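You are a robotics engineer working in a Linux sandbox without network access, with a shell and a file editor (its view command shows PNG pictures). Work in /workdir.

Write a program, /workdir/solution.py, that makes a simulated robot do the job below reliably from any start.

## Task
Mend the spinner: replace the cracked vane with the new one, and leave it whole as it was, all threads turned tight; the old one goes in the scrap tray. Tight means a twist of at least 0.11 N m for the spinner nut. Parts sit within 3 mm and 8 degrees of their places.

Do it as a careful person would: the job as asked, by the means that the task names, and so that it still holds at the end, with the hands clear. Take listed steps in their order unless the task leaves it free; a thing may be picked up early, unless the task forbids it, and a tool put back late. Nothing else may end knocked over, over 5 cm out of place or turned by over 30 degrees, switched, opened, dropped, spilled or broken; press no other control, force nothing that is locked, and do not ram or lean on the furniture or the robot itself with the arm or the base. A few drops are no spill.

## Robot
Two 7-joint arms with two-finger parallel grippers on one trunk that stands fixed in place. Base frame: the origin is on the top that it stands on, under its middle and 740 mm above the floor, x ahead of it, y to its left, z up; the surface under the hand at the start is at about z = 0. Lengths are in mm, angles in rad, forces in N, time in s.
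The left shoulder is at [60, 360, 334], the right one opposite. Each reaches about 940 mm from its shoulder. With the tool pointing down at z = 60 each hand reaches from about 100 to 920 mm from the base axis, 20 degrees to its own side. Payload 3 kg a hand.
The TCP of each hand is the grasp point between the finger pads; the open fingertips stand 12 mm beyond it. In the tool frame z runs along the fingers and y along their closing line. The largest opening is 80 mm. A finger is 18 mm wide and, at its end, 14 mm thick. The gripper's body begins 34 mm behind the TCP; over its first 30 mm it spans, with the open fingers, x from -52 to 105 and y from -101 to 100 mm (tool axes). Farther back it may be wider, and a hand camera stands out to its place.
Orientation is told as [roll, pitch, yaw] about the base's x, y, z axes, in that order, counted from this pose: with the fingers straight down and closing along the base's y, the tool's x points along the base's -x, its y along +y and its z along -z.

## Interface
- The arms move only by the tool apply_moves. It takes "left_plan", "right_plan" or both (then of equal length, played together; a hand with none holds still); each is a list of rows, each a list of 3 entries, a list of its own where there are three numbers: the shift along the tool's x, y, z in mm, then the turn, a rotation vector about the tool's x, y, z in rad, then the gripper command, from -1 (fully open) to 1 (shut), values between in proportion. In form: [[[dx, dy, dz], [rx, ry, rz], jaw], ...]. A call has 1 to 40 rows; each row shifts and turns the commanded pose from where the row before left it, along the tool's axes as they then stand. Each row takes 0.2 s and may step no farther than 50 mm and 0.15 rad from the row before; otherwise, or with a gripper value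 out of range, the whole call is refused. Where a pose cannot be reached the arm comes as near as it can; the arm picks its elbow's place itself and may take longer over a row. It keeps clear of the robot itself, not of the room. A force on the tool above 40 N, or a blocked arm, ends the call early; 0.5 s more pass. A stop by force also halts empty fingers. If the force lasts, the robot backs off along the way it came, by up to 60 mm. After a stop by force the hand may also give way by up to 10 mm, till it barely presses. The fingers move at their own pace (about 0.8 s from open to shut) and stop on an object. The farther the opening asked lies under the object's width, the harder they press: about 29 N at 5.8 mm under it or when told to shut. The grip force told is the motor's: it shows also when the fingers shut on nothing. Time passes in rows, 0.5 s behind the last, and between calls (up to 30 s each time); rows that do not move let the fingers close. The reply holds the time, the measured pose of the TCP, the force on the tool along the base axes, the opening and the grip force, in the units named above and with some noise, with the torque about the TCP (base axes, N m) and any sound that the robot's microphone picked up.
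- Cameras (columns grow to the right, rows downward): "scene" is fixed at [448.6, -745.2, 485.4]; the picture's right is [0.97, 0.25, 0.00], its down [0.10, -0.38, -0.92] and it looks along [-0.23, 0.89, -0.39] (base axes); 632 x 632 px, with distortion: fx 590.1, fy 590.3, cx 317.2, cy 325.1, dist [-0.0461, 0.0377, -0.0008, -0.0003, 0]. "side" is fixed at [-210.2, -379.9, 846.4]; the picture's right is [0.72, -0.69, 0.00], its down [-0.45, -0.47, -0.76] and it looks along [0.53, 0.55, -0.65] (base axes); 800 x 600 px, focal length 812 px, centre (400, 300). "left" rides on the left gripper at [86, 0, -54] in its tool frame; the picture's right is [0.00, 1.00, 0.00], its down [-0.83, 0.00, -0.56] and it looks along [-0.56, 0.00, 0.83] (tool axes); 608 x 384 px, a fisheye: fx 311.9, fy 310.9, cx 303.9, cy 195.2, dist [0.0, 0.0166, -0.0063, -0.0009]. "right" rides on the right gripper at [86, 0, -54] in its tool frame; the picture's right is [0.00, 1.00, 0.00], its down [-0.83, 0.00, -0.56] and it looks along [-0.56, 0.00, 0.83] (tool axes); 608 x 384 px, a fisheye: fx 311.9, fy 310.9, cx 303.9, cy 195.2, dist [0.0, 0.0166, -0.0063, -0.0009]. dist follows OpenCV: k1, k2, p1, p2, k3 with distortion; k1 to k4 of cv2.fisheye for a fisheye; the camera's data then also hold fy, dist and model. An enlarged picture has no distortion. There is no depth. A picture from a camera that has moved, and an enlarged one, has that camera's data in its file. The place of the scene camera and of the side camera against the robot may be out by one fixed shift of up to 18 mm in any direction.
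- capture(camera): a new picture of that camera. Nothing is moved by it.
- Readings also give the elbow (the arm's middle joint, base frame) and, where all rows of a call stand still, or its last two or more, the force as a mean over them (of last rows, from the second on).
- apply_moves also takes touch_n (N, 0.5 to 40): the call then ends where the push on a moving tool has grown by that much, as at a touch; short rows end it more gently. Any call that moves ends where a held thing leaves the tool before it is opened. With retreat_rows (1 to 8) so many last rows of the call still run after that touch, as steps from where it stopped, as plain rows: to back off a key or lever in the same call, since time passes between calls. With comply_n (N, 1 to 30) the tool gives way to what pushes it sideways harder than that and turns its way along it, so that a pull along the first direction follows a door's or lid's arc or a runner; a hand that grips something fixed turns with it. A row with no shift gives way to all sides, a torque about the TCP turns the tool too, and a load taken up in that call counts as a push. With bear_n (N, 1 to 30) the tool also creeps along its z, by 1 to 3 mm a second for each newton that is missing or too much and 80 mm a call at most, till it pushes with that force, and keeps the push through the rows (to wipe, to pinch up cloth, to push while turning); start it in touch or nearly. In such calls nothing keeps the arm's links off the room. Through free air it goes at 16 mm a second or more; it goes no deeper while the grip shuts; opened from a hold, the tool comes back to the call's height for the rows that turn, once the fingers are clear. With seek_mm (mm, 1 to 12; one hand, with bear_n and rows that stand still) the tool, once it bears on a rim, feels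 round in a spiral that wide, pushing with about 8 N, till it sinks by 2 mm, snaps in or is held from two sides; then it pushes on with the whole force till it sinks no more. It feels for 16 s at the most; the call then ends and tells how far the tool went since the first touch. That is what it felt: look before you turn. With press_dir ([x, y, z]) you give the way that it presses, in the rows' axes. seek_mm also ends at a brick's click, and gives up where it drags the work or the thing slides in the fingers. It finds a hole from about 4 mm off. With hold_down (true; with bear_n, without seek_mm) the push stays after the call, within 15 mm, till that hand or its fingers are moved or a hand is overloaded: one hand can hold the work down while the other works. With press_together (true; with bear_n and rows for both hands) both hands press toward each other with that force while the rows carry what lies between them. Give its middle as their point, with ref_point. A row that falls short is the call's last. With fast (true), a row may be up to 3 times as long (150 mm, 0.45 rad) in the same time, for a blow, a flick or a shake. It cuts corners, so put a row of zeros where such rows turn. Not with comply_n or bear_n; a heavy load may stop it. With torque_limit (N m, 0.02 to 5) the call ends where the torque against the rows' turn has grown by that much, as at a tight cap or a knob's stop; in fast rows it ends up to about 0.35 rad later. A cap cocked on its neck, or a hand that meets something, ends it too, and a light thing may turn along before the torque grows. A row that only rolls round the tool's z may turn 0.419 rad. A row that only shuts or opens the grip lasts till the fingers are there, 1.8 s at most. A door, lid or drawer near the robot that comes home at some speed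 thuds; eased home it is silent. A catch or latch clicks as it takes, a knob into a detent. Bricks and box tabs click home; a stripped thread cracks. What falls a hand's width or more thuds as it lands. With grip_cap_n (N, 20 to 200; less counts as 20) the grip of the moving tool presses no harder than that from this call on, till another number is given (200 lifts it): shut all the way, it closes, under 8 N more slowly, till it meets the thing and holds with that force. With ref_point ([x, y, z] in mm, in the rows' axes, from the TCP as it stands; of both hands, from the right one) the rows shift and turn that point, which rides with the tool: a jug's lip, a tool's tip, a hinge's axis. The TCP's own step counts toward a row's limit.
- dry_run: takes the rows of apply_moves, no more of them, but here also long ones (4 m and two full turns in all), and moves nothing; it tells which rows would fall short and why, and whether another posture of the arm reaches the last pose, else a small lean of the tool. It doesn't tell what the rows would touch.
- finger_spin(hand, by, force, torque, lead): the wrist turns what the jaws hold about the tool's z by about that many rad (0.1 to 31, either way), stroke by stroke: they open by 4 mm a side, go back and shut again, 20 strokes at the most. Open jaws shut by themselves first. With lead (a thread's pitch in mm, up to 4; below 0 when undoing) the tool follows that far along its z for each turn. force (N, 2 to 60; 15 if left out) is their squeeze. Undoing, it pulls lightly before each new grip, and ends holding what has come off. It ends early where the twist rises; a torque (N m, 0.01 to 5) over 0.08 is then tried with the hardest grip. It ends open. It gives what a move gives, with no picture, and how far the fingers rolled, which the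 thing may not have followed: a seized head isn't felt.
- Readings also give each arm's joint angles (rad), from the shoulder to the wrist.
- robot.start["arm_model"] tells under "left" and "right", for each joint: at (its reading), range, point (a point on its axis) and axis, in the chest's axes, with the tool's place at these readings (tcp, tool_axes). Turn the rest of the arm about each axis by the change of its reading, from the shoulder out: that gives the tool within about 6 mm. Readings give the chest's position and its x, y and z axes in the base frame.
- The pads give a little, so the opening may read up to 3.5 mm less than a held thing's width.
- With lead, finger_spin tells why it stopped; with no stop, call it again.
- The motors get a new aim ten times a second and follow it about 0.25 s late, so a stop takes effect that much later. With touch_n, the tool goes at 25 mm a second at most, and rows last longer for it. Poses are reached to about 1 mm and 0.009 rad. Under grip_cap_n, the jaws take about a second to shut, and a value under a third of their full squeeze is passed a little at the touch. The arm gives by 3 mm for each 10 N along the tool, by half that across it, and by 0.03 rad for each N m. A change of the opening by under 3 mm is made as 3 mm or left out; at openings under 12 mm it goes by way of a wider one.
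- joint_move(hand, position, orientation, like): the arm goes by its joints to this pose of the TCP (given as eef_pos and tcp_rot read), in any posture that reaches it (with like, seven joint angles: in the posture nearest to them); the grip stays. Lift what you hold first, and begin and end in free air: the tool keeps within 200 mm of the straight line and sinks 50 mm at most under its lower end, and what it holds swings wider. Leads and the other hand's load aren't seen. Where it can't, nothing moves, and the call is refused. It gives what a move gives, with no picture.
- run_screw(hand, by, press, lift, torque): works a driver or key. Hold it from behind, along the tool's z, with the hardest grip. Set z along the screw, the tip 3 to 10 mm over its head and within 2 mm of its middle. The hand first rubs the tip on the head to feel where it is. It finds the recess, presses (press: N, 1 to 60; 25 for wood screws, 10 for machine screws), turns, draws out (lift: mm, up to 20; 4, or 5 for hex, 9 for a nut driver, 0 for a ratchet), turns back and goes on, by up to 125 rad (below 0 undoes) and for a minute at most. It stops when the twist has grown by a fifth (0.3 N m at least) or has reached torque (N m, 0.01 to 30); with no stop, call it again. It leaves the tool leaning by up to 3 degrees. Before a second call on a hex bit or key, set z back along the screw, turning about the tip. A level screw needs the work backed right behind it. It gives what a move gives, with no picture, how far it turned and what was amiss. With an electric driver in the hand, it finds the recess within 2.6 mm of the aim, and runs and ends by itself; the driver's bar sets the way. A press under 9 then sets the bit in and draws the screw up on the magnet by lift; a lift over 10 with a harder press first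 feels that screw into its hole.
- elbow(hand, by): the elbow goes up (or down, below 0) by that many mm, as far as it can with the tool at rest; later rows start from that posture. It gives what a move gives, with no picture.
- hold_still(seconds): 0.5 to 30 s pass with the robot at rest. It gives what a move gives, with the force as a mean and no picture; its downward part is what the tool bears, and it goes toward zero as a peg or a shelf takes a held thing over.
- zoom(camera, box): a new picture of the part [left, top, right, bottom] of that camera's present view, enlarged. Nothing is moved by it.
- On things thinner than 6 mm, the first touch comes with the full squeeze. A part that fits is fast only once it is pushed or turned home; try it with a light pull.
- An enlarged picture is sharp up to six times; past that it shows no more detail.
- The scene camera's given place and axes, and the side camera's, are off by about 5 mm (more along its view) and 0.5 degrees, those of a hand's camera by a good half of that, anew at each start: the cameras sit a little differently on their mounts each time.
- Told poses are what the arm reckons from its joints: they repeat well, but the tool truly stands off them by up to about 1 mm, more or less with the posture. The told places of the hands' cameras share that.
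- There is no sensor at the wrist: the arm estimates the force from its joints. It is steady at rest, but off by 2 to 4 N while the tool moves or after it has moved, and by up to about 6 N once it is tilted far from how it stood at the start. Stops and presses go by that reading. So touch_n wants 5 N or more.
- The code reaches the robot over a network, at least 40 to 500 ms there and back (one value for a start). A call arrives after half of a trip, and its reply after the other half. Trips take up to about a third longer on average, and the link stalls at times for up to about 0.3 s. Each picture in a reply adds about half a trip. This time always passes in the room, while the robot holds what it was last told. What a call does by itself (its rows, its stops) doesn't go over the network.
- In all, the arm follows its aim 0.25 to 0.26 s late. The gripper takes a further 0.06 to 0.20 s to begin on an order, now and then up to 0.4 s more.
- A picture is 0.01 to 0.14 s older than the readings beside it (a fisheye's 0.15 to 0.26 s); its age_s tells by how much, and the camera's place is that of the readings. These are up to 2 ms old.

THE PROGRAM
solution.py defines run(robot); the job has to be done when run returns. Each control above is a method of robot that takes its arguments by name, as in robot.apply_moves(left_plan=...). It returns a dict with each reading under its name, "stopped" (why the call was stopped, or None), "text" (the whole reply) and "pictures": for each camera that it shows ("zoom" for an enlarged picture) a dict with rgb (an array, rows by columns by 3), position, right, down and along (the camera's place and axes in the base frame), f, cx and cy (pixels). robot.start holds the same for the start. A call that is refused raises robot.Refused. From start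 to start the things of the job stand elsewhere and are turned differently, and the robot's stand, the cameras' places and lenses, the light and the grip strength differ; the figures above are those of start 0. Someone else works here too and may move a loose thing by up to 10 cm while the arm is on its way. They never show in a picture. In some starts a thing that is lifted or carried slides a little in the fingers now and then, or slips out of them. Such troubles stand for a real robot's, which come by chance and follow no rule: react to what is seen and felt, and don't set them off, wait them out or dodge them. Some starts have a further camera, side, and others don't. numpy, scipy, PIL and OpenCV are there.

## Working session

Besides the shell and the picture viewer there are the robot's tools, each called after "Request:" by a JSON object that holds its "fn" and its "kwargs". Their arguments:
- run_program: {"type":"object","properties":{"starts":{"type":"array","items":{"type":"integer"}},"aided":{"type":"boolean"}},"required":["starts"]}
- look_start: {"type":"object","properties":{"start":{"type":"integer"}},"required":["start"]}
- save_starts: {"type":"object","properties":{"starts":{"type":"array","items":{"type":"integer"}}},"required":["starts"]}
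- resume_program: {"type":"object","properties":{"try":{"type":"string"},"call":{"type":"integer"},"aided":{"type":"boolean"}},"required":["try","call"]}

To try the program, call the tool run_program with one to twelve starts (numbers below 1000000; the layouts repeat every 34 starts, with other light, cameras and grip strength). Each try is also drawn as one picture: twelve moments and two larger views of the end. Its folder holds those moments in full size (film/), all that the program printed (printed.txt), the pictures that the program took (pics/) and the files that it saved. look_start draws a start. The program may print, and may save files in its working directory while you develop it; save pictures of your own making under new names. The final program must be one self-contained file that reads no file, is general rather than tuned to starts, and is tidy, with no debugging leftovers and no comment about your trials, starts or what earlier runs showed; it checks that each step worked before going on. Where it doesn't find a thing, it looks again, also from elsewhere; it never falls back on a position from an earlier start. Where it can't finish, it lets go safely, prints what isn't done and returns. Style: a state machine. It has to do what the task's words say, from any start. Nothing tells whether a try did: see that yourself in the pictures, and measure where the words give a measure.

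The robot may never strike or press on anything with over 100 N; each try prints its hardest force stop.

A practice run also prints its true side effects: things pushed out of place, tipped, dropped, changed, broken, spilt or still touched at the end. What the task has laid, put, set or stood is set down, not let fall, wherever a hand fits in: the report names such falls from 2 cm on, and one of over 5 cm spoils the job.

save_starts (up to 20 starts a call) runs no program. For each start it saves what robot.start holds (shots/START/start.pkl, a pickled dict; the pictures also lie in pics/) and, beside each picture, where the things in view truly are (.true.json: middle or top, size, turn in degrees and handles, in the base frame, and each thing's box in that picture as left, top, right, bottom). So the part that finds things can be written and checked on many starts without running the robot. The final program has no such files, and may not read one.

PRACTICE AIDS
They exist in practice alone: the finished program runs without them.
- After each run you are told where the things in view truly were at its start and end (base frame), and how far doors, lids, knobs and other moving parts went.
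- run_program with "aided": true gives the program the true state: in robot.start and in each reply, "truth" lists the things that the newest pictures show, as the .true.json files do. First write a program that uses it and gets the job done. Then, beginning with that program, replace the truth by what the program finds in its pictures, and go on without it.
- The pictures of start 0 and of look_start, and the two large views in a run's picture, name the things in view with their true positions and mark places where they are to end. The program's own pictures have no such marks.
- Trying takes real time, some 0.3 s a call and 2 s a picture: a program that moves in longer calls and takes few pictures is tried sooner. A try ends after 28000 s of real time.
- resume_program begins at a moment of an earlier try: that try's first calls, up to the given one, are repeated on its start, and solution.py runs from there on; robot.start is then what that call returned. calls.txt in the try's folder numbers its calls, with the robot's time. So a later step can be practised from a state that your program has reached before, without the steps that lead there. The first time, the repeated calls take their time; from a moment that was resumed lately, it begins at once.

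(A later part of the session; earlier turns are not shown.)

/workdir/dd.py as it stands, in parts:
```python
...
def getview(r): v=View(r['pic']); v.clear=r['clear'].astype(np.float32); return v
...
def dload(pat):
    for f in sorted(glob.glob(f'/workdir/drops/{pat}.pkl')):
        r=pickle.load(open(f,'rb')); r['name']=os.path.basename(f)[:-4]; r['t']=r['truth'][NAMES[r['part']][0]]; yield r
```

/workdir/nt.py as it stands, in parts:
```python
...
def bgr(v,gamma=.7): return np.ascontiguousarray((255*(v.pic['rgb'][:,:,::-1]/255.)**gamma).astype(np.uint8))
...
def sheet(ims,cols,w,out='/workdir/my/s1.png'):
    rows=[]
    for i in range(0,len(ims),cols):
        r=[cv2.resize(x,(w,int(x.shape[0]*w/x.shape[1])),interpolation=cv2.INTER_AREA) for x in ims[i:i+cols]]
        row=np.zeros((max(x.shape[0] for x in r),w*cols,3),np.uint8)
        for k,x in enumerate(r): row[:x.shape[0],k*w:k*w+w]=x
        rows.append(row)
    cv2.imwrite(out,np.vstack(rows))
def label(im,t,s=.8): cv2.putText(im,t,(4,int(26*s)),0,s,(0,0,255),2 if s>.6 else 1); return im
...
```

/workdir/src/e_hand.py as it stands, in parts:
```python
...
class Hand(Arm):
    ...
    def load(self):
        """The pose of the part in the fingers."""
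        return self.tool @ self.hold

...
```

```bash
cd /workdir; cat src/z_dev.py; cat build.sh ed.py tr.py; cat n9.py dd.py; cat x2.py; cat n4.py nt.py
```

```text
# ================================================================ development wrapper
import pickle, traceback
LOG = open('log.txt', 'w', buffering=1)
def log(*a): print(*a, file=LOG)
TN = {'nut': ('spinner nut', 14), 'washer': ('thrust washer', 9), 'green vane': ('green vane', 40), 'spacer': ('vane spacer', 14), 'cracked vane': ('cracked vane', 40), 'new vane': ('new vane', 40), 'red vane': ('red vane', 40), 'spinner': ('spinner foot', 216), 'vane board': ('vane board', 24), 'scrap tray': ('scrap tray', 8), 'leaflet': ('spinner leaflet', 266)}
class Spy:
    def __init__(s, robot):
        s.robot, s.start, s.Refused = robot, robot.start, robot.Refused; s.T = {}; s.upd(robot.start); s.n = 0; s.hook = None
        s.rec = open('rec.pkl', 'wb'); s.keep('start', {}, robot.start)
    def keep(s, name, kw, r):
        r = dict(r); r['pictures'] = {k: dict(p, rgb=cv2.imencode('.png', p['rgb'])[1]) for k, p in r.get('pictures', {}).items()}
        pickle.dump((name, kw, r), s.rec); s.rec.flush()
    def upd(s, r):
        out = []
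        for t in r.get('truth', []):
            n = t['name']
            if n == 'scrap': t = dict(t, centre=t['top'], tilt=0); n = 'scrap tray'
            elif n == 'scrap tray': continue
            if 'centre' not in t or 'yaw' not in t: continue
            if n == 'vane spacer' and abs(t['centre'][2] - 89) < 2.5 and (n not in s.T or abs(s.T[n]['centre'][2] - 89) > 2.5) and norm(np.subtract(t['centre'], s.T.get('spinner foot', t)['centre'])[:2]) < 5: n = 'low spacer'
            t = dict(t); o = s.T.get(n)
            if o is None or np.abs(np.array(t['centre']) - o['shown'][:3]).max() > 1.1 or abs(t['yaw'] - o['shown'][3]) > 1.1 or abs(t['tilt'] - o['shown'][4]) > 0.9:
                t['shown'] = np.r_[t['centre'], t['yaw'], t['tilt']]; out.append(f"{n} {t['shown'].astype(int).tolist()}")
            else: t['shown'] = o['shown']
            s.T[n] = t
        return out
    def __getattr__(s, name):
        def call(**kw):
            if s.hook: kw = s.hook(name, kw) or kw
            r = getattr(s.robot, name)(**kw); s.n += 1; s.keep(name, kw, r)
            moved = s.upd(r)
            h = 'left' if 'left_plan' in kw or kw.get('hand') == 'left' else 'right'
            if name == 'dry_run':
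                if 'every row' not in r['text']: log(f'#{s.n} dry', h, r['text'][:200].replace('\n', ' | '))
            elif h + '_eef_pos' in r:
                extra = [l[:110] for l in r['text'].split('\n') if not l.startswith(('left', 'right', 'chest', 'clock', 'head'))]
                log(f"#{s.n} {r['clock']:.1f} {h[0]}", r[h+'_eef_pos'], r[h+'_tcp_rot'], 'F', r[h+'_ft_force'], 'M', r[h+'_moment'][2], 'o', r[h+'_opening'], 'q', np.round(r[h+'_joint angles'], 1).tolist(), extra or '')
            if moved: log('      >>', '; '.join(moved))
            return r
        return call
def instrument(spy):
    shares = []
    def cmp(name, pose):
        if pose is None: return 'none'
        out = f'{np.round(pose[:3, 3], 1).tolist()} y{np.degrees(yaw_of(pose)):.1f} t{np.degrees(np.arccos(min(1, pose[2, 2]))):.1f}'
        t = spy.T.get(TN[name][0])
        if t:
            p = turned(rad(t['yaw'])*UP, np.array(t['centre']) - TN[name][1]/2*UP)
            if name in ('vane board', 'leaflet'): p = p @ turned([0, 0, np.pi/2])
            if name == 'leaflet': p = p @ frame([-96, 0, 0])
            out += f' ERR {np.round((pose - p)[:3, 3], 1).tolist()}'
            if name not in ('nut', 'washer', 'spacer'): out += f' {np.degrees(wrap(yaw_of(pose) - yaw_of(p), np.pi)):.1f}'
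        return out
    def patch(cls, name, after):
        old = getattr(cls, name)
        def new(*a, **k):
            r = old(*a, **k); after(r, *a); return r
        setattr(cls, name, new)
    def tell(what, *a): log(f'   @{spy.n}', what, *a, 'sh', [round(float(x), 2) for x in shares[-3:]]); shares.clear()
    patch(View, 'refine', lambda r, *a: shares.append(r[1]))
    patch(View, 'search', lambda r, *a: shares.append(r[0][0]))
    patch(Thing, 'match', lambda r, t, *a: tell('match', t.name, cmp(t.name, r[0]), f'score {r[1]:.2f}'))
    patch(Part, 'locate', lambda r, t, *a: tell('locate', t.name, cmp(t.name, r)))
    patch(Scene, 'align_spinner', lambda r, s, *a: tell('align', r, cmp('spinner', s.foot.pose)))
    patch(Scene, 'find_tip', lambda r, s, *a: tell('tip', r, cmp('spinner', s.foot.pose)))
    patch(Hand, 'inspect', lambda r, h, p: tell('inspect', p.name, r, cmp(p.name, h.load), 'hold', np.round(h.hold[:3, 3], 1).tolist()))
    patch(Hand, 'calibrate', lambda r, h: tell('calibrate', h.name, np.round(h.offset, 1).tolist()))
    patch(Hand, 'lower', lambda r, h, *a: log(f'   lower {r:.1f}'))
    patch(Job, 'resists', lambda r, j: log('   resists', r))
    patch(Job, 'plan', lambda r, j, *a: log('   plan', j.option and (j.option.hand.name, round(float(j.option.cost), 1), [np.round(s*[1, 1, 1, 57.3, 57.3]).astype(int).tolist() for s in j.option.stances])))
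    def state(name):
        old = getattr(Job, name)
        def new(j):
            log(f'== {name} {j.part.name}'); spy.state, spy.job = name, j
            try: return old(j)
            except Trouble as e: log('!! TROUBLE', e); raise
        new.__name__ = name; setattr(Job, name, new)
    for n in STATES:
        if hasattr(Job, n): state(n)
STATES = 'survey search approach grasp unscrew lift park scrap set_down fit verify screw tighten check recover finish stand_up'.split()
def run(robot):
    spy = Spy(robot); instrument(spy)
    try: EXPERIMENT(spy) if 'EXPERIMENT' in globals() else Job(spy).run()
    except Exception: log(traceback.format_exc()); raise
#!/bin/sh
# build.sh final | dev [extra file]
cd /workdir
if [ "$1" = final ]; then cat src/[a-f]_*.py > solution.py; else cat src/[a-f]_*.py src/z_dev.py $2 > solution.py; fi
python3 -m py_compile solution.py
def sub(p,*pairs):
    p='/workdir/src/'+p; s=open(p).read()
    for a,b in pairs:
        assert s.count(a)==1,(p,a,s.count(a))
        s=s.replace(a,b)
    open(p,'w').write(s)
def between(p,a,b,new):
    p='/workdir/src/'+p; s=open(p).read(); i=s.index(a); j=s.index(b,i) if b else len(s)
    open(p,'w').write(s[:i]+new+s[j:])
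import sys,re
# tr.py run  [before] [after] [max troubles]: context round the first troubles
d=sys.argv[1]; b,a,m=[int(x) for x in (sys.argv[2:]+['8','8','3'][len(sys.argv)-2:])]
L=[]
for l in open(f'/workdir/runs/{d}/log.txt'):
    l=re.sub(r"q \[[^\]]*\]","",l.rstrip()); l=re.sub(r"'stops so far[^']*',? ?","",l)
    L.append(l.replace('spinner ','').replace(' vane','').replace(', ',' ').replace('the commanded pose is now the measured one','').replace('(the readings are from after the stop)','')[:190])
idx=[i for i,l in enumerate(L) if 'TROUBLE' in l or 'Traceback' in l][:m]; keep=sorted({j for i in idx for j in range(max(0,i-b),min(len(L),i+a+1))})
last=-2
for j in keep:
    if j!=last+1: print('...')
    print(L[j]); last=j
from dd import *
import sys
def middle(part,pose): return carry(pose,part.height/2*UP)
def resting(part,place,lean,yaw,roll=0):
    pose=turned(rad(yaw)*UP)@turned((0,rad(roll),0))@turned((rad(lean),0,0))@frame(-part.height/2*UP)
    return frame(place-carry(pose,part.shape.skin)[:,2].min()*UP)@pose
def identify(part,view,place):
    if part.bladed:
        groups=[[resting(part,place,lean,yaw,roll) for yaw in range(0,180,4)] for lean,roll in((0,0),(90,0),(90,-18),(90,18))]
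        tries=[view.search(VANE,part.hue,g,20,1)[0] for g in groups]
        out=[]
        for sc,p in sorted(tries,key=lambda x:-x[0])[:3]:
            p,sh=view.refine(VANE,p,(4,4,4,.2,.1,.1),(5,4,3,3,2,2,1.5,1,.7,.5,.4)); out.append((sh,sc,p))
    else:
        leans=(0,41,90,180) if part.name=='nut' else (0,90)
        poses=[resting(part,place,lean,yaw) for lean in leans for yaw in (range(0,360,15) if lean%180 else [0])]
        mv=shifts((9,9,0),.7)
        tries=[view.try_moves(part.shape,p,mv,.7) for p in poses]
        out=[]
        for sc,p in sorted(tries,key=lambda x:-x[0])[:4]:
            p,sh=view.refine(part.shape,p,(1.5,1.5,1.5,.08,.08,0),(1.5,1.2,1,.7,.5,.4,.3)); out.append((sh,sc,p))
    out.sort(key=lambda x:-x[0]); return out
if __name__=='__main__':
  rng=np.random.default_rng(0); ims=[]; ok=[]
  for r in dload(sys.argv[1]):
    t=r['t']; c=np.array(t['centre'])
    if r['tag']=='tile' or c[2]>60 or c[2]<0: continue
    sc=Scene(); part=getattr(sc,r['part'])
    for k in('board','tray','foot'): getattr(sc,k).pose=truth(r,k)*1 if NAMES[k][0] in r['truth'] else frame((2000,0,0))
    sc.tray.pose[2,3]=0
    v=getview(r); t0=time.time(); out=identify(part,v,sc.on_ground(c+[*rng.uniform(-5,5,2),0])); sh,s,p=out[0]
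    lean=np.degrees(np.arccos(np.clip(p[2,2],-1,1))); tt=t['tilt']
    dl=abs(lean-tt) if r['part']=='nut' else min(abs(lean-tt),abs(180-lean-tt)); e=middle(part,p)-c
    bad=dl>8 or norm(e)>(4 if r['tag']=='hover' else 7); ok.append((bad,sh))
    if bad or sh<.5:
        print(r['name'].ljust(26),'BAD' if bad else 'low',tt,round(lean),e.round(1),[(round(float(a),2),round(float(b),2)) for a,b,_ in out],round(time.time()-t0,1))
        ims.append(label(cv2.resize(show(v,part.shape,p,r=20),(400,400)),r['name'],.6))
  ok=np.array(ok); print(len(ok),ok[:,0].sum(),np.percentile(ok[ok[:,0]==0,1],[0,5,20,50]).round(2))
  if ims: sheet(ims[:20],5,300,sys.argv[2])
from nt import *
KEY={'nut':'nut','washer':'washer','green vane':'green','spacer':'spacer','cracked vane':'cracked','new vane':'new'}
def drops(pat='015'):
    """each marked picture: dict(run, tag, part, view, truth, hand)"""
    for d in sorted(glob.glob(f'/workdir/runs/{pat}_start*')):
        rec=record(d); marks={i+1:kw['tag'] for i,(n,kw,r) in enumerate(rec) if n=='mark'}
        for i,h,v,T in pics(d):
            if i in marks:
                k=KEY[marks[i][1]]; j=i
                if marks[i][0]=='tile':
                    j=next((m for m in marks if m>i and marks[m][0]!='tile' and marks[m][1]==marks[i][1]),i); T=truths(rec,j+1)
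                yield dict(run=d.split('start')[1],i=i,tag=marks[i][0],part=k,pic=v.pic,clear=v.clear.astype(np.uint8),truth=T['truth'],stance=h.stance)
def getview(r): v=View(r['pic']); v.clear=r['clear'].astype(np.float32); return v
if __name__=='__main__':
    os.makedirs('drops',exist_ok=True)
    for r in drops(): pickle.dump(r,open(f"drops/{r['part']}_{r['run']}_{r['i']:03d}_{r['tag']}.pkl",'wb'))
def dload(pat):
    for f in sorted(glob.glob(f'/workdir/drops/{pat}.pkl')):
        r=pickle.load(open(f,'rb')); r['name']=os.path.basename(f)[:-4]; r['t']=r['truth'][NAMES[r['part']][0]]; yield r


def EXPERIMENT(spy):
    rng = np.random.default_rng(int(abs(spy.start['right_eef_pos'][1]) * 10 + abs(spy.start['left_eef_pos'][0]) * 1000))
    j = Job(spy); sc = j.scene; j.calibrate(); j.survey()
    def mark(*a): spy.keep('mark', dict(tag=a), {}); spy.n += 1; log('MARK', spy.n, *a)
    while sc.missing(): j.search()
    for part in (sc.new, sc.nut, sc.washer, sc.green, sc.spacer, sc.cracked):
        try:
            j.part = part; st = j.approach
            for _ in range(8):
                name = st.__name__; st = st()
                if name == 'lift': break
                if st.__name__ == 'choose':
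                    while sc.missing() and sc.missing().looks < 5: j.search()
                    st = j.approach
            h = j.hand
            if not h.part: continue
            if part is sc.new: goal = h.viewpoint(h.stance_for(sc.seat(part), h.hold), sc.foot.place); goal[3] = h.yaw
            else: j.park(); goal = h.stance_for(frame(35 * UP) @ j.option.pose, h.hold)
            rows = h.rows_over(goal); k = int(rng.integers(0, len(rows) - 1)); h.part = None
            for r in rows[k:]: r[2] = 1 - (part.width + 8) / 40
            h.jaw = 1 - (part.width + 8) / 40
            h.play(rows[:k + 3]); h.adopt(h.reply); at = h.stance.copy(); spy.hold_still(seconds=3)
            key = TN[part.name][0]; spy.T.pop(key, None); h.rise(SAFE_HEIGHT)
            for y in (340, 40, -260) if h.side > 0 else (-260, 40):
                h.travel(np.array([380, y, 360, 0, rad(15)])); mark('tile', part.name); h.look()
                if key in spy.T and abs(spy.T[key]['centre'][1] - y) < 200: break
            if key not in spy.T: spy.capture(camera='scene')
            if key not in spy.T: log('DROP', part.name, at.round().tolist(), 'LOST'); continue
            t = spy.T[key]; c = np.array(t['centre']); log('DROP', part.name, np.round(at[:3]).tolist(), t['centre'], t['yaw'], t['tilt'])
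            sc.put_down(part, frame(c), True)
            if c[2] < -5 or c[2] > 60 or c[0] < 0: continue
            mark('far', part.name); h.look(c, part.zoom + 10)
            for tilt in (rng.choice([0, -15]), rng.choice([25, 45])):
                opts = [Option(hh, inv(tool_pose([0, 0, c[2] + 25, yaw, rad(tilt)])), frame(c * (1, 1, 0)), rng.uniform(0, 1)) for hh in j.hands for yaw in rad(np.arange(0, 360, 20))]
                j.plan(opts)
                if j.option:
                    s = j.option.stances[0]; j.hand.travel(at_height(s, c[2] + 60)); mark('hover', part.name); j.hand.look(c, part.zoom); h = j.hand
        except (Trouble, spy.Refused) as e:
            log('skip', part.name, e)
            try: j.recover()
            except Exception: pass
    h = j.right; j.use(h); h.part = None; h.play(h.rows_gripping(25))
    spots = [s for s, c in sc.free_spots(None) if s[1] < -280 and 300 < s[0] < 500]
    spot = np.array([470., -350, 0]) if not spots else spots[0]
    for tilt in rng.permutation([-35, -30, -25, -20, 45, 50, 55, 60, 65, 70, 80])[:4]:
        try:
            s = np.array([*spot[:2], 90, 0. if tilt < 0 else -0.1, rad(tilt)]); s[0] -= 0 if tilt < 0 else 50
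            if not h.reaches([s]): log('TILT', tilt, 'unreachable'); continue
            h.travel(s); stop = None
            while not stop and h.stance[2] > 0:
                z = h.stance[2]; stop = h.play(h.rows_to(at_height(h.stance, z - (30 if z > 70 else 3)), 10), touch_n=6)
            log('TILT', tilt, round(float(z), 1), np.round(h.stance[:3]).tolist(), stop, h.reply['text'][-200:].replace('\n', '|') if 'leant' in h.reply['text'] else ''); h.rise(90)
        except (Trouble, spy.Refused) as e: log('TILT', tilt, e)
from nt import *
import sys
ims=[]
for a in sys.argv[1:]:
    d,idx=a.split(':'); idx=[int(x) for x in idx.split(',')]
    for i,h,v,r in pics('runs/'+d):
        if i in idx: ims.append(label(masked(v),d[4:]+' '+str(i)))
sheet(ims,2 if len(ims)<5 else 3 if len(ims)<7 else 4,700 if len(ims)<5 else 500 if len(ims)<7 else 390)
import glob as _g
for _f in sorted(_g.glob('/workdir/src/[a-f]_*.py')): exec(compile(open(_f).read(),_f,'exec'))
from data import *
import time
np.set_printoptions(suppress=True,linewidth=200)
def bgr(v,gamma=.7): return np.ascontiguousarray((255*(v.pic['rgb'][:,:,::-1]/255.)**gamma).astype(np.uint8))
def draw(v,pts,col=(0,0,255),im=None,r=16):
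    im=bgr(v) if im is None else im
    for u in np.clip(v.pixels(pts),-1e4,1e4): cv2.circle(im,(int(u[0]*16),int(u[1]*16)),r,col,-1,cv2.LINE_AA,4)
    return im
def sheet(ims,cols,w,out='/workdir/my/s1.png'):
    rows=[]
    for i in range(0,len(ims),cols):
        r=[cv2.resize(x,(w,int(x.shape[0]*w/x.shape[1])),interpolation=cv2.INTER_AREA) for x in ims[i:i+cols]]
        row=np.zeros((max(x.shape[0] for x in r),w*cols,3),np.uint8)
        for k,x in enumerate(r): row[:x.shape[0],k*w:k*w+w]=x
        rows.append(row)
    cv2.imwrite(out,np.vstack(rows))
def label(im,t,s=.8): cv2.putText(im,t,(4,int(26*s)),0,s,(0,0,255),2 if s>.6 else 1); return im
def masked(v):
    im=bgr(v); c,_=cv2.findContours(np.uint8(v.clear<1),cv2.RETR_LIST,cv2.CHAIN_APPROX_NONE); cv2.drawContours(im,c,-1,(0,255,255),1); return im
def show(v,shape,pose,im=None,r=14): return draw(v,carry(pose,v.outline(shape,pose)[0]),im=masked(v) if im is None else im,r=r)
NAMES=dict(nut=('spinner nut',14),washer=('thrust washer',9),green=('green vane',40),spacer=('vane spacer',14),cracked=('cracked vane',40),new=('new vane',40),red=('red vane',40),foot=('spinner foot',216),board=('vane board',24),tray=('scrap tray',8),leaflet=('spinner leaflet',266))
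def truth(r,part):
    t=r['truth'][NAMES[part][0]]; p=turned(rad(t['yaw'])*UP,np.array(t['centre'])-NAMES[part][1]/2*UP)
    if part in('board','leaflet'): p=p@turned([0,0,np.pi/2])
    return p@frame([-96,0,0]) if part=='leaflet' else p
class Fake:
    def __init__(s,d):
        s.start=pickle.load(open(f"/workdir/shots/{int(d.split('start')[1])}/start.pkl",'rb'))
    def capture(s,camera): return dict(pictures={camera:s.pic})
    def zoom(s,camera,box): return dict(pictures={'zoom':s.pic})
_H={}
def hands(d):
    if d not in _H:
        f=Fake(d); _H[d]={}
        for r in load(d,'^start'):
            h=_H[d][r['arm']]=Hand(f,r['arm']); f.pic=r['pic']; h.calibrate()
    return _H[d]
def handat(r):
    h=hands(os.path.dirname(r['file']))[r['arm']]; h.robot.pic=r['pic']; h.part=None
    e=Rotation.from_matrix(r['R']*[-1,1,-1]).as_euler('xyz')
    h.adopt(dict(h.reply,**{h.name+'_eef_pos':r['p'],h.name+'_tcp_rot':e,h.name+'_opening':r['opening']})); return h
def view(r): return handat(r).look()
def err(p,T,per=np.pi): return [*(p-T)[:2,3],np.degrees(wrap(yaw_of(p)-yaw_of(T),per))]
def record(d):
    out=[]
    with open(d+'/rec.pkl','rb') as f:
        while True:
            try: n,kw,r=pickle.load(f)
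            except (EOFError,pickle.UnpicklingError): return out
            r['pictures']={k:dict(p,rgb=cv2.imdecode(p['rgb'],1)) for k,p in r['pictures'].items()}; out.append((n,kw,r))
class End(Exception): pass
class Replay:
    class Refused(Exception): pass
    def __init__(s,d): s.rec=record(d); s.start=s.rec[0][2]; s.i=0
    def __getattr__(s,name):
        def call(**kw):
            s.i+=1
            if s.i>=len(s.rec): raise End('out of record')
            n,k,r=s.rec[s.i]
            if n!=name: raise End(f'diverged at {s.i}: {name} for {n}')
            return r
        return call
def truths(rec,upto=None):
    T={}
    for n,k,r in rec[:upto]:
        for t in r.get('truth',[]):
            nm=t['name']
            if nm=='scrap': t=dict(t,centre=t['top'],tilt=0); nm='scrap tray'
            elif nm=='scrap tray': continue
            if nm=='vane spacer' and abs(t['centre'][2]-89)<2.5: continue
            T[nm]=t
    return dict(truth=T)
def pics(d):
    """(index, hand, view, truth) of every picture of a recorded run"""
    rp=Replay(d); f=Fake.__new__(Fake); f.start=rp.start; H={n:Hand(f,n) for n in('left','right')}
    for i,(n,kw,r) in enumerate(rp.rec):
        for h in H.values():
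            if h.name+'_eef_pos' in r: h.adopt(r)
        if n in('capture','zoom'):
            h=H[kw['camera']]; f.pic=list(r['pictures'].values())[0]
            if not h.calibrated: h.calibrate(); continue
            yield i,h,h.picture(),truths(rp.rec,i+1)
```

View /workdir/start0/pics/000_scene.png

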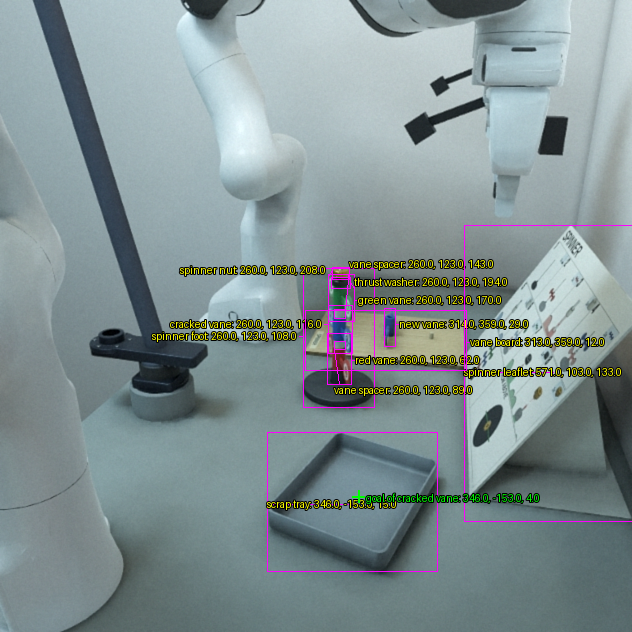

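```bash
cd /workdir; ls runs; ls runs/014_start0; ls drops | wc -l; ls shots; cat data.py | head -50; cat lg.py n5.py n7.py
```

```text
003_start0
004_start0
005_start0
006_start0
007_start0
008_start0
008_start1
008_start2
008_start3
009_start0
009_start2
010_start0
010_start1
010_start12
010_start17
010_start19
010_start2
010_start3
010_start9
011_start1
011_start10
011_start11
011_start13
011_start14
011_start15
011_start3
011_start4
011_start5
011_start6
011_start7
011_start8
012_start0
012_start11
012_start12
012_start14
012_start16
012_start17
012_start18
012_start20
012_start21
012_start23
012_start5
012_start9
013_start0
014_start0
014_start1
014_start10
014_start11
014_start2
014_start3
014_start4
014_start5
014_start6
014_start7
014_start8
014_start9
015_start12
015_start13
015_start14
015_start15
015_start16
015_start17
015_start18
015_start19
015_start20
015_start21
015_start22
015_start23
calls.txt
film
film.png
log.txt
pics
printed.txt
rec.pkl
solution.py
263
0
1
10
11
12
13
14
15
16
17
18
19
2
20
21
22
23
3
4
5
6
7
8
9
import pickle,glob,os,re,numpy as np
def runs(pat='01[01]'): return [d for d in sorted(glob.glob(f'/workdir/runs/{pat}_start*')) if len(glob.glob(d+'/d*.pkl'))>20]
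def load(d,pat):
    for f in sorted(glob.glob(d+'/d*.pkl')):
        if re.search(pat,os.path.basename(f)[5:-4]):
            r=pickle.load(open(f,'rb')); r['file']=f; r['name']=f.split('start',1)[1][:-4]; yield r
import sys,re
for l in open(sys.argv[1]):
    l=re.sub(r"q \[[^\]]*\]","",l.rstrip()) if len(sys.argv)<3 else l.rstrip()
    l=l.replace('spinner ','').replace(' vane','').replace(', ',' ').replace('the commanded pose is now the measured one','')
    print(l[:230])
from nt import *
import sys
orf=View.refine; last=[]
def rf(s,*a,**k):
    r=orf(s,*a,**k); last.append(r[1]); return r
View.refine=rf
rng=np.random.default_rng(0)
def scene_from(r,h):
    sc=Scene(); F=truth(r,'foot'); sc.stack=[]
    for k in('red','cracked','new','spacer','green','washer','nut'):
        p=getattr(sc,k); T=truth(r,k)
        if norm((T-F)[:2,3])<3 and abs(T[2,3]-p.seat)<6: p.pose=T; sc.stack.append(p)
    return sc,F
res={}
for d in runs()[int(sys.argv[1])::2]:
    R=list(load(d,'.'))
    for i,r in enumerate(R):
        tag=r['name'].split('_',1)[1]
        if not tag.startswith('full_') or 'carried' in tag: continue
        h=handat(r); sc,F=scene_from(r,h); part=getattr(sc,tag.split('_')[-1])
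        if 'beside' not in tag and part not in sc.stack: continue
        if 'beside' in tag: h.part=part; h.hold=inv(h.tool)@truth(r,tag.split('_')[-1])
        v=h.look(); sc.place_spinner(F[:3,3]+[*rng.uniform(-8,8,2),0],yaw_of(F)+rng.uniform(-1,1))
        t=time.time(); ok=sc.align_spinner(v); t=time.time()-t
        res.setdefault(tag,[]).append([*err(sc.foot.pose,F),*sc.dbg,t])
        a=rng.uniform(0,7); sc.place_spinner(F[:3,3]+rng.uniform(15,60)*heading(a),yaw_of(F)); sc.align_spinner(v); res[tag][-1].append(sc.dbg[1]*(norm((sc.foot.pose-F)[:2,3])>4))
        if res[tag][-1][-1]>.45: print('FALSE',r['name'],res[tag][-1][-1],np.round(err(sc.foot.pose,F),1))
        if not ok or norm(res[tag][-1][:2])>4 or abs(res[tag][-1][2])>1.5: print(r['name'],ok,np.round(res[tag][-1],2))
for k,a in res.items():
    a=np.array(a); print(k.ljust(20),len(a),'rms',np.sqrt((a[:,:3]**2).mean(0)).round(2),'max',np.abs(a[:,:3]).max(0).round(1),'min',a[:,3:5].min(0).round(2),'t',a[:,5].mean().round(1),'false',a[:,6].max().round(2))
exec(open('n5.py').read().split('res={}')[0])
res={}
for d in runs()[int(sys.argv[1])::2]:
    R=list(load(d,'.'))
    for i,r in enumerate(R):
        tag=r['name'].split('_',1)[1]
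        if not tag.startswith('beside_'): continue
        k=tag.split('_')[-1]; r2=R[i+1]
        h=handat(r); sc,F=scene_from(r,h); part=getattr(sc,k)
        h.part=part; h.hold=inv(h.tool)@truth(r,k)
        v=h.look(); sc.place_spinner(F[:3,3]+[*rng.uniform(-2,2,2),0],yaw_of(F))
        ok=sc.find_tip(v,h.tilt>.3); s1=last[-1 if h.tilt>.3 else -2]
        hold=h.hold@frame(rng.uniform(-2,2,3)); hold[1,3]=0; h=handat(r2); h.part=part; h.hold=hold; ok2=h.inspect(); s2=last[-1]
        e1=(sc.foot.pose-F)[:3,3]; e2=(h.load-truth(r2,k))[:3,3]; Rz=turned(h.yaw*UP)[:3,:3]
        res.setdefault(tag,[]).append([*(e1@Rz)[:2],*(e2@Rz),*((e1-e2)@Rz)[:2],s1,s2])
        if not(ok and ok2) or norm(res[tag][-1][5:7])>1.6: print(r['name'],ok,ok2,np.round(res[tag][-1],2))
for k,a in res.items():
    a=np.array(a); print(k.ljust(14),len(a),'mean',a[:,:7].mean(0).round(1),'sd',a[:,:7].std(0).round(2),'min',a[:,7:].min(0).round(2))
```

```bash
cd /workdir; cat kin.py; python3 -c "
import pickle,numpy as np
s=pickle.load(open('shots/0/start.pkl','rb'))
m=s['arm_model']
for k in m:
    print(k, m[k] if not isinstance(m[k],dict) else '')
    if isinstance(m[k],dict):
        for kk,v in m[k].items():
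            if isinstance(v,list) and isinstance(v[0],dict):
                for j in v: print('  ',j)
            else: print('  ',kk,v)
"; grep -h "dry" runs/015_*/log.txt runs/014_*/log.txt | cut -c1-260 | sed 's/#[0-9]* //' | sort | uniq -c | sort -rn | head -20; grep -h TILT runs/015_*/log.txt | sort -k2 -n | head -50
```

```text
from lib0 import *
import pickle, json, glob
class Kin:
    def __init__(s, m, chest=(0,0,334.)):
        s.q0=np.array(m['at']); s.lo,s.hi=np.array(m['range']).T
        s.pt=np.array(m['point'])+chest; s.ax=np.array(m['axis']); s.ax/=np.linalg.norm(s.ax,axis=1)[:,None]
        s.tcp=np.array(m['tcp'])+chest; s.R=Rot.from_matrix(np.array(m['tool_axes']).T).as_matrix()
    def fk(s,q):
        R=np.eye(3); t=np.zeros(3); P=[];A=[]
        Ms=Rot.from_rotvec(s.ax*(q-s.q0)[:,None]).as_matrix()
        for i in range(7):
            P.append(R@s.pt[i]+t); A.append(R@s.ax[i])
            t=t+R@(s.pt[i]-Ms[i]@s.pt[i]); R=R@Ms[i]
        return R@s.tcp+t,R@s.R,np.array(P),np.array(A)
    def ik(s,p,R,q,margin=0.05,it=60):
        q=q.copy()
        for _ in range(it):
            pp,RR,P,A=s.fk(q)
            e=np.r_[(p-pp)/300,Rot.from_matrix(R@RR.T).as_rotvec()]
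            if np.abs(e).max()<1e-3: return q,True
            J=np.r_[np.cross(A,pp-P).T/300,A.T]
            e*=min(1,0.3/np.linalg.norm(e))
            w=np.ones(7)
            for k in range(2):
                dq=(J*w).T@np.linalg.solve((J*w)@(J*w).T+1e-4*np.eye(6),e)*w
                bad=((q+dq>s.hi-margin)|(q+dq<s.lo+margin))&(w>0)
                if not bad.any() or k: break
                w[bad]=0.02
            q=np.clip(q+dq,s.lo+margin,s.hi-margin)
        return q,False
def layout(sn):
    T={}
    for f in glob.glob(f'shots/{sn}/pics/*.true.json'):
        for t in json.load(open(f))['things']: T[t['name']]=t
    return T
def tilted(az,th,inside):
    """hand stands out toward azimuth az, leaning by th"""
    return down(az,th) if inside else down(az+np.pi,-th)
left 
   at [0.0562, -0.4688, -0.02356, 2.33141, -0.01222, 1.27758, 0.03752]
   range [[-2.86234, 2.86234], [-1.72788, 1.72788], [-2.86234, 2.86234], [0.10472, 3.03687], [-2.86234, 2.86234], [-0.57596, 3.12414], [-3.64774, 2.07694]]
   point [[60.0, 360.0, 0.0], [60.0, 360.0, 0.0], [-82.6, 368.0, 281.9], [-9.0, 365.8, 319.2], [382.2, 351.7, 287.7], [382.2, 351.7, 287.7], [470.3, 348.4, 180.8]]
   axis [[0.0, 0.0, -1.0], [0.0562, 0.9984, 0.0], [0.4512, -0.0254, -0.8921], [0.0352, 0.9993, -0.0107], [-0.957, 0.0368, 0.2877], [0.0387, 0.9993, 0.0011], [-0.0013, -0.001, 1.0]]
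   slides [False, False, False, False, False, False, False]
   tcp [470.5, 348.5, 80.8]
   tool_axes [[-1.0, 0.0012, -0.0013], [0.0012, 1.0, 0.001], [0.0013, 0.001, -1.0]]
right 
   at [0.49916, -0.15725, 0.08866, 2.13436, 0.01606, 1.16623, 0.58172]
   range [[-2.86234, 2.86234], [-1.72788, 1.72788], [-2.86234, 2.86234], [0.10472, 3.03687], [-2.86234, 2.86234], [-0.57596, 3.12414], [-3.64774, 2.07694]]
   point [[60.0, -360.0, 0.0], [60.0, -360.0, 0.0], [16.6, -383.7, 312.1], [84.3, -338.4, 325.0], [405.7, -126.0, 248.8], [405.7, -126.0, 248.8], [479.1, -77.8, 141.6]]
   axis [[0.0, 0.0, 1.0], [-0.4787, 0.878, 0.0], [-0.1375, -0.075, 0.9877], [-0.5536, 0.8327, -0.0139], [0.7678, 0.5039, -0.3958], [-0.5483, 0.8363, 0.0009], [-0.0025, -0.0005, -1.0]]
   slides [False, False, False, False, False, False, False]
   tcp [478.8, -77.8, 41.6]
   tool_axes [[-1.0, 0.0014, 0.0025], [0.0014, 1.0, -0.0005], [-0.0025, -0.0005, -1.0]]
      2 dry right right hand would fall short: row 4, 5 (row 4: joint 2, 4 at its end (1 is at the shoulder); short by 1.0 mm and 0.07 rad; another posture of the arm reaches the last pose)
      1 dry right right hand would fall short: row 5, 6, 7, 8 (row 5: the arm would meet the other arm; short by 24.0 mm and 0.105 rad; another posture of the arm reaches the last pose)
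      1 dry right right hand would fall short: row 5, 6, 7 (row 5: the arm would meet the other arm; short by 19.0 mm and 0.087 rad; another posture of the arm reaches the last pose)
      1 dry right right hand would fall short: row 5, 6 (row 5: the arm would meet the robot's body; short by 32.0 mm and 0.192 rad; no clear posture reaches the last pose from here; it does with the tool turned by [-0
      1 dry right right hand would fall short: row 5, 6 (row 5: the arm would meet the robot's body; short by 13.0 mm and 0.175 rad; another posture of the arm reaches the last pose)
      1 dry right right hand would fall short: row 5, 6 (row 5: the arm would meet the other arm; short by 77.0 mm and 0.0 rad; another posture of the arm reaches the last pose)
      1 dry right right hand would fall short: row 5, 6 (row 5: the arm would meet the other arm; short by 128.0 mm and 0.0 rad; another posture of the arm reaches the last pose)
      1 dry right right hand would fall short: row 5, 6 (row 5: the arm would meet the other arm; short by 115.0 mm and 0.0 rad; another posture of the arm reaches the last pose)
      1 dry right right hand would fall short: row 5, 6 (row 5: joint 4 at its end (1 is at the shoulder); short by 43.0 mm and 0.279 rad; no clear posture reaches the last pose from here; it does with the tool turned 
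      1 dry right right hand would fall short: row 5, 6 (row 5: joint 4 at its end (1 is at the shoulder); short by 30.0 mm and 0.419 rad; no clear posture reaches the last pose from here; it does with the tool turned 
      1 dry right right hand would fall short: row 4, 5 (row 4: the arm would meet the robot's body; short by 39.0 mm and 0.279 rad; no clear posture reaches the last pose from here; it does with the tool turned by [-0
      1 dry right right hand would fall short: row 4, 5 (row 4: the arm would meet the robot's body; short by 20.0 mm and 0.122 rad; another posture of the arm reaches the last pose)
      1 dry right right hand would fall short: row 4, 5 (row 4: joint 2, 4 at its end (1 is at the shoulder); short by 93.0 mm and 0.279 rad; another posture of the arm reaches the last pose)
      1 dry right right hand would fall short: row 4, 5 (row 4: joint 2, 4 at its end (1 is at the shoulder); short by 9.0 mm and 0.349 rad; no clear posture reaches the last pose from here; it does with the tool turne
      1 dry right right hand would fall short: row 4, 5 (row 4: joint 2, 4 at its end (1 is at the shoulder); short by 57.0 mm and 0.332 rad; no clear posture reaches the last pose from here; it does with the tool turn
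      1 dry right right hand would fall short: row 4, 5 (row 4: joint 2, 4 at its end (1 is at the shoulder); short by 46.0 mm and 0.14 rad; another posture of the arm reaches the last pose)
      1 dry right right hand would fall short: row 4, 5 (row 4: joint 2, 4 at its end (1 is at the shoulder); short by 140.0 mm and 0.471 rad; no clear posture reaches the last pose from here; it does with the tool tur
      1 dry right right hand would fall short: row 4, 5 (row 4: joint 2, 4 at its end (1 is at the shoulder); short by 1.0 mm and 0.052 rad; another posture of the arm reaches the last pose)
      1 dry right right hand would fall short: row 3, 4, 5, 6 (row 3: the arm would meet the other arm; short by 39.0 mm and 0.419 rad; another posture of the arm reaches the last pose)
      1 dry right right hand would fall short: row 3, 4, 5 (row 3: the arm would meet the other arm; short by 5.0 mm and 0.017 rad; another posture of the arm reaches the last pose)
TILT -35 17.8 [400.0, -350.0, 15.0] stopped in row 1 (right hand): the force on the tool changed by as much as was asked; the commanded pose now lies on the row's line, as far along as the tool got 
TILT -35 unreachable
TILT -35 unreachable
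TILT -30 0.1 [475.0, -325.0, -3.0] None 
TILT -30 the right arm fell short
TILT -30 unreachable
TILT -30 unreachable
TILT -30 unreachable
TILT -30 unreachable
TILT -30 unreachable
TILT -25 14.9 [400.0, -350.0, 15.0] stopped in row 1 (right hand): the force on the tool changed by as much as was asked; the commanded pose now lies on the row's line, as far along as the tool got 
TILT -25 15.2 [474.0, -376.0, 15.0] stopped in row 1 (right hand): the force on the tool changed by as much as was asked; the commanded pose now lies on the row's line, as far along as the tool got 
TILT -25 2.8 [474.0, -299.0, 15.0] stopped in row 1 (right hand): the force on the tool changed by as much as was asked; the commanded pose now lies on the row's line, as far along as the tool got 
TILT -25 unreachable
TILT -25 unreachable
TILT -20 unreachable
TILT -20 unreachable
TILT -20 unreachable
TILT -20 unreachable
TILT -20 unreachable
TILT -20 unreachable
TILT 45 18.4 [276.0, -375.0, 16.0] stopped in row 1 (right hand): the force on the tool changed by as much as was asked; the commanded pose now lies on the row's line, as far along as the tool got 
TILT 45 42.0 [426.0, -374.0, 41.0] stopped in row 1 (right hand): the force on the tool changed by as much as was asked; the commanded pose now lies on the row's line, as far along as the tool got 
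TILT 50 15.6 [276.0, -375.0, 15.0] stopped in row 1 (right hand): the force on the tool changed by as much as was asked; the commanded pose now lies on the row's line, as far along as the tool got 
TILT 50 21.2 [275.0, -375.0, 19.0] stopped in row 1 (right hand): the force on the tool changed by as much as was asked; the commanded pose now lies on the row's line, as far along as the tool got 
TILT 50 42.3 [425.0, -375.0, 41.0] stopped in row 1 (right hand): the force on the tool changed by as much as was asked; the commanded pose now lies on the row's line, as far along as the tool got 
TILT 55 17.8 [278.0, -375.0, 16.0] stopped in row 1 (right hand): the force on the tool changed by as much as was asked; the commanded pose now lies on the row's line, as far along as the tool got 
TILT 55 20.6 [276.0, -375.0, 20.0] stopped in row 1 (right hand): the force on the tool changed by as much as was asked; the commanded pose now lies on the row's line, as far along as the tool got 
TILT 55 23.6 [276.0, -375.0, 23.0] stopped in row 1 (right hand): the force on the tool changed by as much as was asked; the commanded pose now lies on the row's line, as far along as the tool got 
TILT 55 41.7 [426.0, -325.0, 42.0] stopped in row 1 (right hand): the force on the tool changed by as much as was asked; the commanded pose now lies on the row's line, as far along as the tool got 
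TILT 55 unreachable
TILT 60 23.7 [425.0, -300.0, 23.0] stopped in row 1 (right hand): the force on the tool changed by as much as was asked; the commanded pose now lies on the row's line, as far along as the tool got 
TILT 60 23.8 [275.0, -375.0, 22.0] stopped in row 1 (right hand): the force on the tool changed by as much as was asked; the commanded pose now lies on the row's line, as far along as the tool got 
TILT 60 23.8 [350.0, -350.0, 22.0] stopped in row 1 (right hand): the force on the tool changed by as much as was asked; the commanded pose now lies on the row's line, as far along as the tool got 
TILT 60 26.8 [276.0, -351.0, 25.0] stopped in row 1 (right hand): the force on the tool changed by as much as was asked; the commanded pose now lies on the row's line, as far along as the tool got 
TILT 60 44.7 [425.0, -375.0, 43.0] stopped in row 1 (right hand): the force on the tool changed by as much as was asked; the commanded pose now lies on the row's line, as far along as the tool got 
TILT 65 29.6 [276.0, -375.0, 28.0] stopped in row 1 (right hand): the force on the tool changed by as much as was asked; the commanded pose now lies on the row's line, as far along as the tool got 
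TILT 65 32.4 [274.0, -375.0, 30.0] stopped in row 1 (right hand): the force on the tool changed by as much as was asked; the commanded pose now lies on the row's line, as far along as the tool got 
TILT 65 35.7 [425.0, -299.0, 35.0] stopped in row 1 (right hand): the force on the tool changed by as much as was asked; the commanded pose now lies on the row's line, as far along as the tool got 
TILT 65 42.0 [425.0, -325.0, 43.0] stopped in row 1 (right hand): the force on the tool changed by as much as was asked; the commanded pose now lies on the row's line, as far along as the tool got 
TILT 70 36.2 [276.0, -375.0, 34.0] stopped in row 1 (right hand): the force on the tool changed by as much as was asked; the commanded pose now lies on the row's line, as far along as the tool got 
TILT 70 36.3 [275.0, -375.0, 34.0] stopped in row 1 (right hand): the force on the tool changed by as much as was asked; the commanded pose now lies on the row's line, as far along as the tool got 
TILT 80 44.3 [275.0, -350.0, 44.0] stopped in row 1 (right hand): the force on the tool changed by as much as was asked; the commanded pose now lies on the row's line, as far along as the tool got 
TILT 80 44.8 [276.0, -375.0, 43.0] stopped in row 1 (right hand): the force on the tool changed by as much as was asked; the commanded pose now lies on the row's line, as far along as the tool got 
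TILT 80 44.8 [276.0, -375.0, 44.0] stopped in row 1 (right hand): the force on the tool changed by as much as was asked; the commanded pose now lies on the row's line, as far along as the tool got 
TILT 80 44.9 [276.0, -375.0, 43.0] stopped in row 1 (right hand): the force on the tool changed by as much as was asked; the commanded pose now lies on the row's line, as far along as the tool got 
TILT 80 45.6 [276.0, -375.0, 43.0] stopped in row 1 (right hand): the force on the tool changed by as much as was asked; the commanded pose now lies on the row's line, as far along as the tool got 
TILT 80 stopped in row 21 (right hand): the arm was blocked; the commanded pose is now the measured one
TILT 80 stopped in row 5 (right hand): the force on the tool passed its limit at 40 N (the readings are from after the stop); the commanded pose is now the measured one
```

```bash
cd /workdir; rm -f my/s1.png; cat > n10.py <<'E'
from dd import *
ims=[]
for r in dload('[gn][re][ew]*_*'):
    if r['tag']=='tile': continue
    t=r['t']; print(r['name'],t['tilt'],end='; ')
    if t['tilt']>20 or len(ims)%5==0: ims.append(label(bgr(getview(r)),f"{r['name']} {t['tilt']}",.6))
print(len(ims)); sheet(ims[:20],5,380)
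E
python3 n10.py
```

```text
green_13_099_far 90; green_13_104_hover 90; green_13_109_hover 90; green_14_137_far 90; green_14_141_hover 90; green_14_145_hover 90; green_15_141_far 90; green_15_146_hover 90; green_15_151_hover 90; green_16_133_far 4; green_16_138_hover 4; green_16_143_hover 4; green_17_130_far 95; green_17_135_hover 95; green_17_140_hover 95; green_18_127_far 90; green_18_132_hover 90; green_18_141_hover 90; green_19_118_far 0; green_19_122_hover 0; green_19_126_hover 0; green_20_110_far 0; green_20_115_hover 0; green_20_120_hover 0; green_21_136_far 78; green_21_141_hover 78; green_21_145_hover 78; green_22_136_far 68; green_23_141_far 90; new_12_034_far 0; new_12_039_hover 0; new_12_044_hover 0; new_13_028_far 0; new_13_033_hover 0; new_13_038_hover 0; new_14_034_far 0; new_14_039_hover 0; new_14_044_hover 0; new_15_034_far 90; new_15_039_hover 90; new_15_044_hover 90; new_16_032_far 90; new_16_037_hover 90; new_16_042_hover 90; new_17_029_far 90; new_17_033_hover 90; new_17_037_hover 90; new_18_032_far 0; new_18_037_hover 0; new_18_042_hover 0; new_19_030_far 90; new_19_034_hover 90; new_19_039_hover 90; new_20_034_far 0; new_20_038_hover 0; new_20_042_hover 0; new_21_035_far 5; new_22_032_far 0; new_22_037_hover 0; new_22_042_hover 0; new_23_032_far 175; new_23_037_hover 175; new_23_042_hover 175; 37
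```

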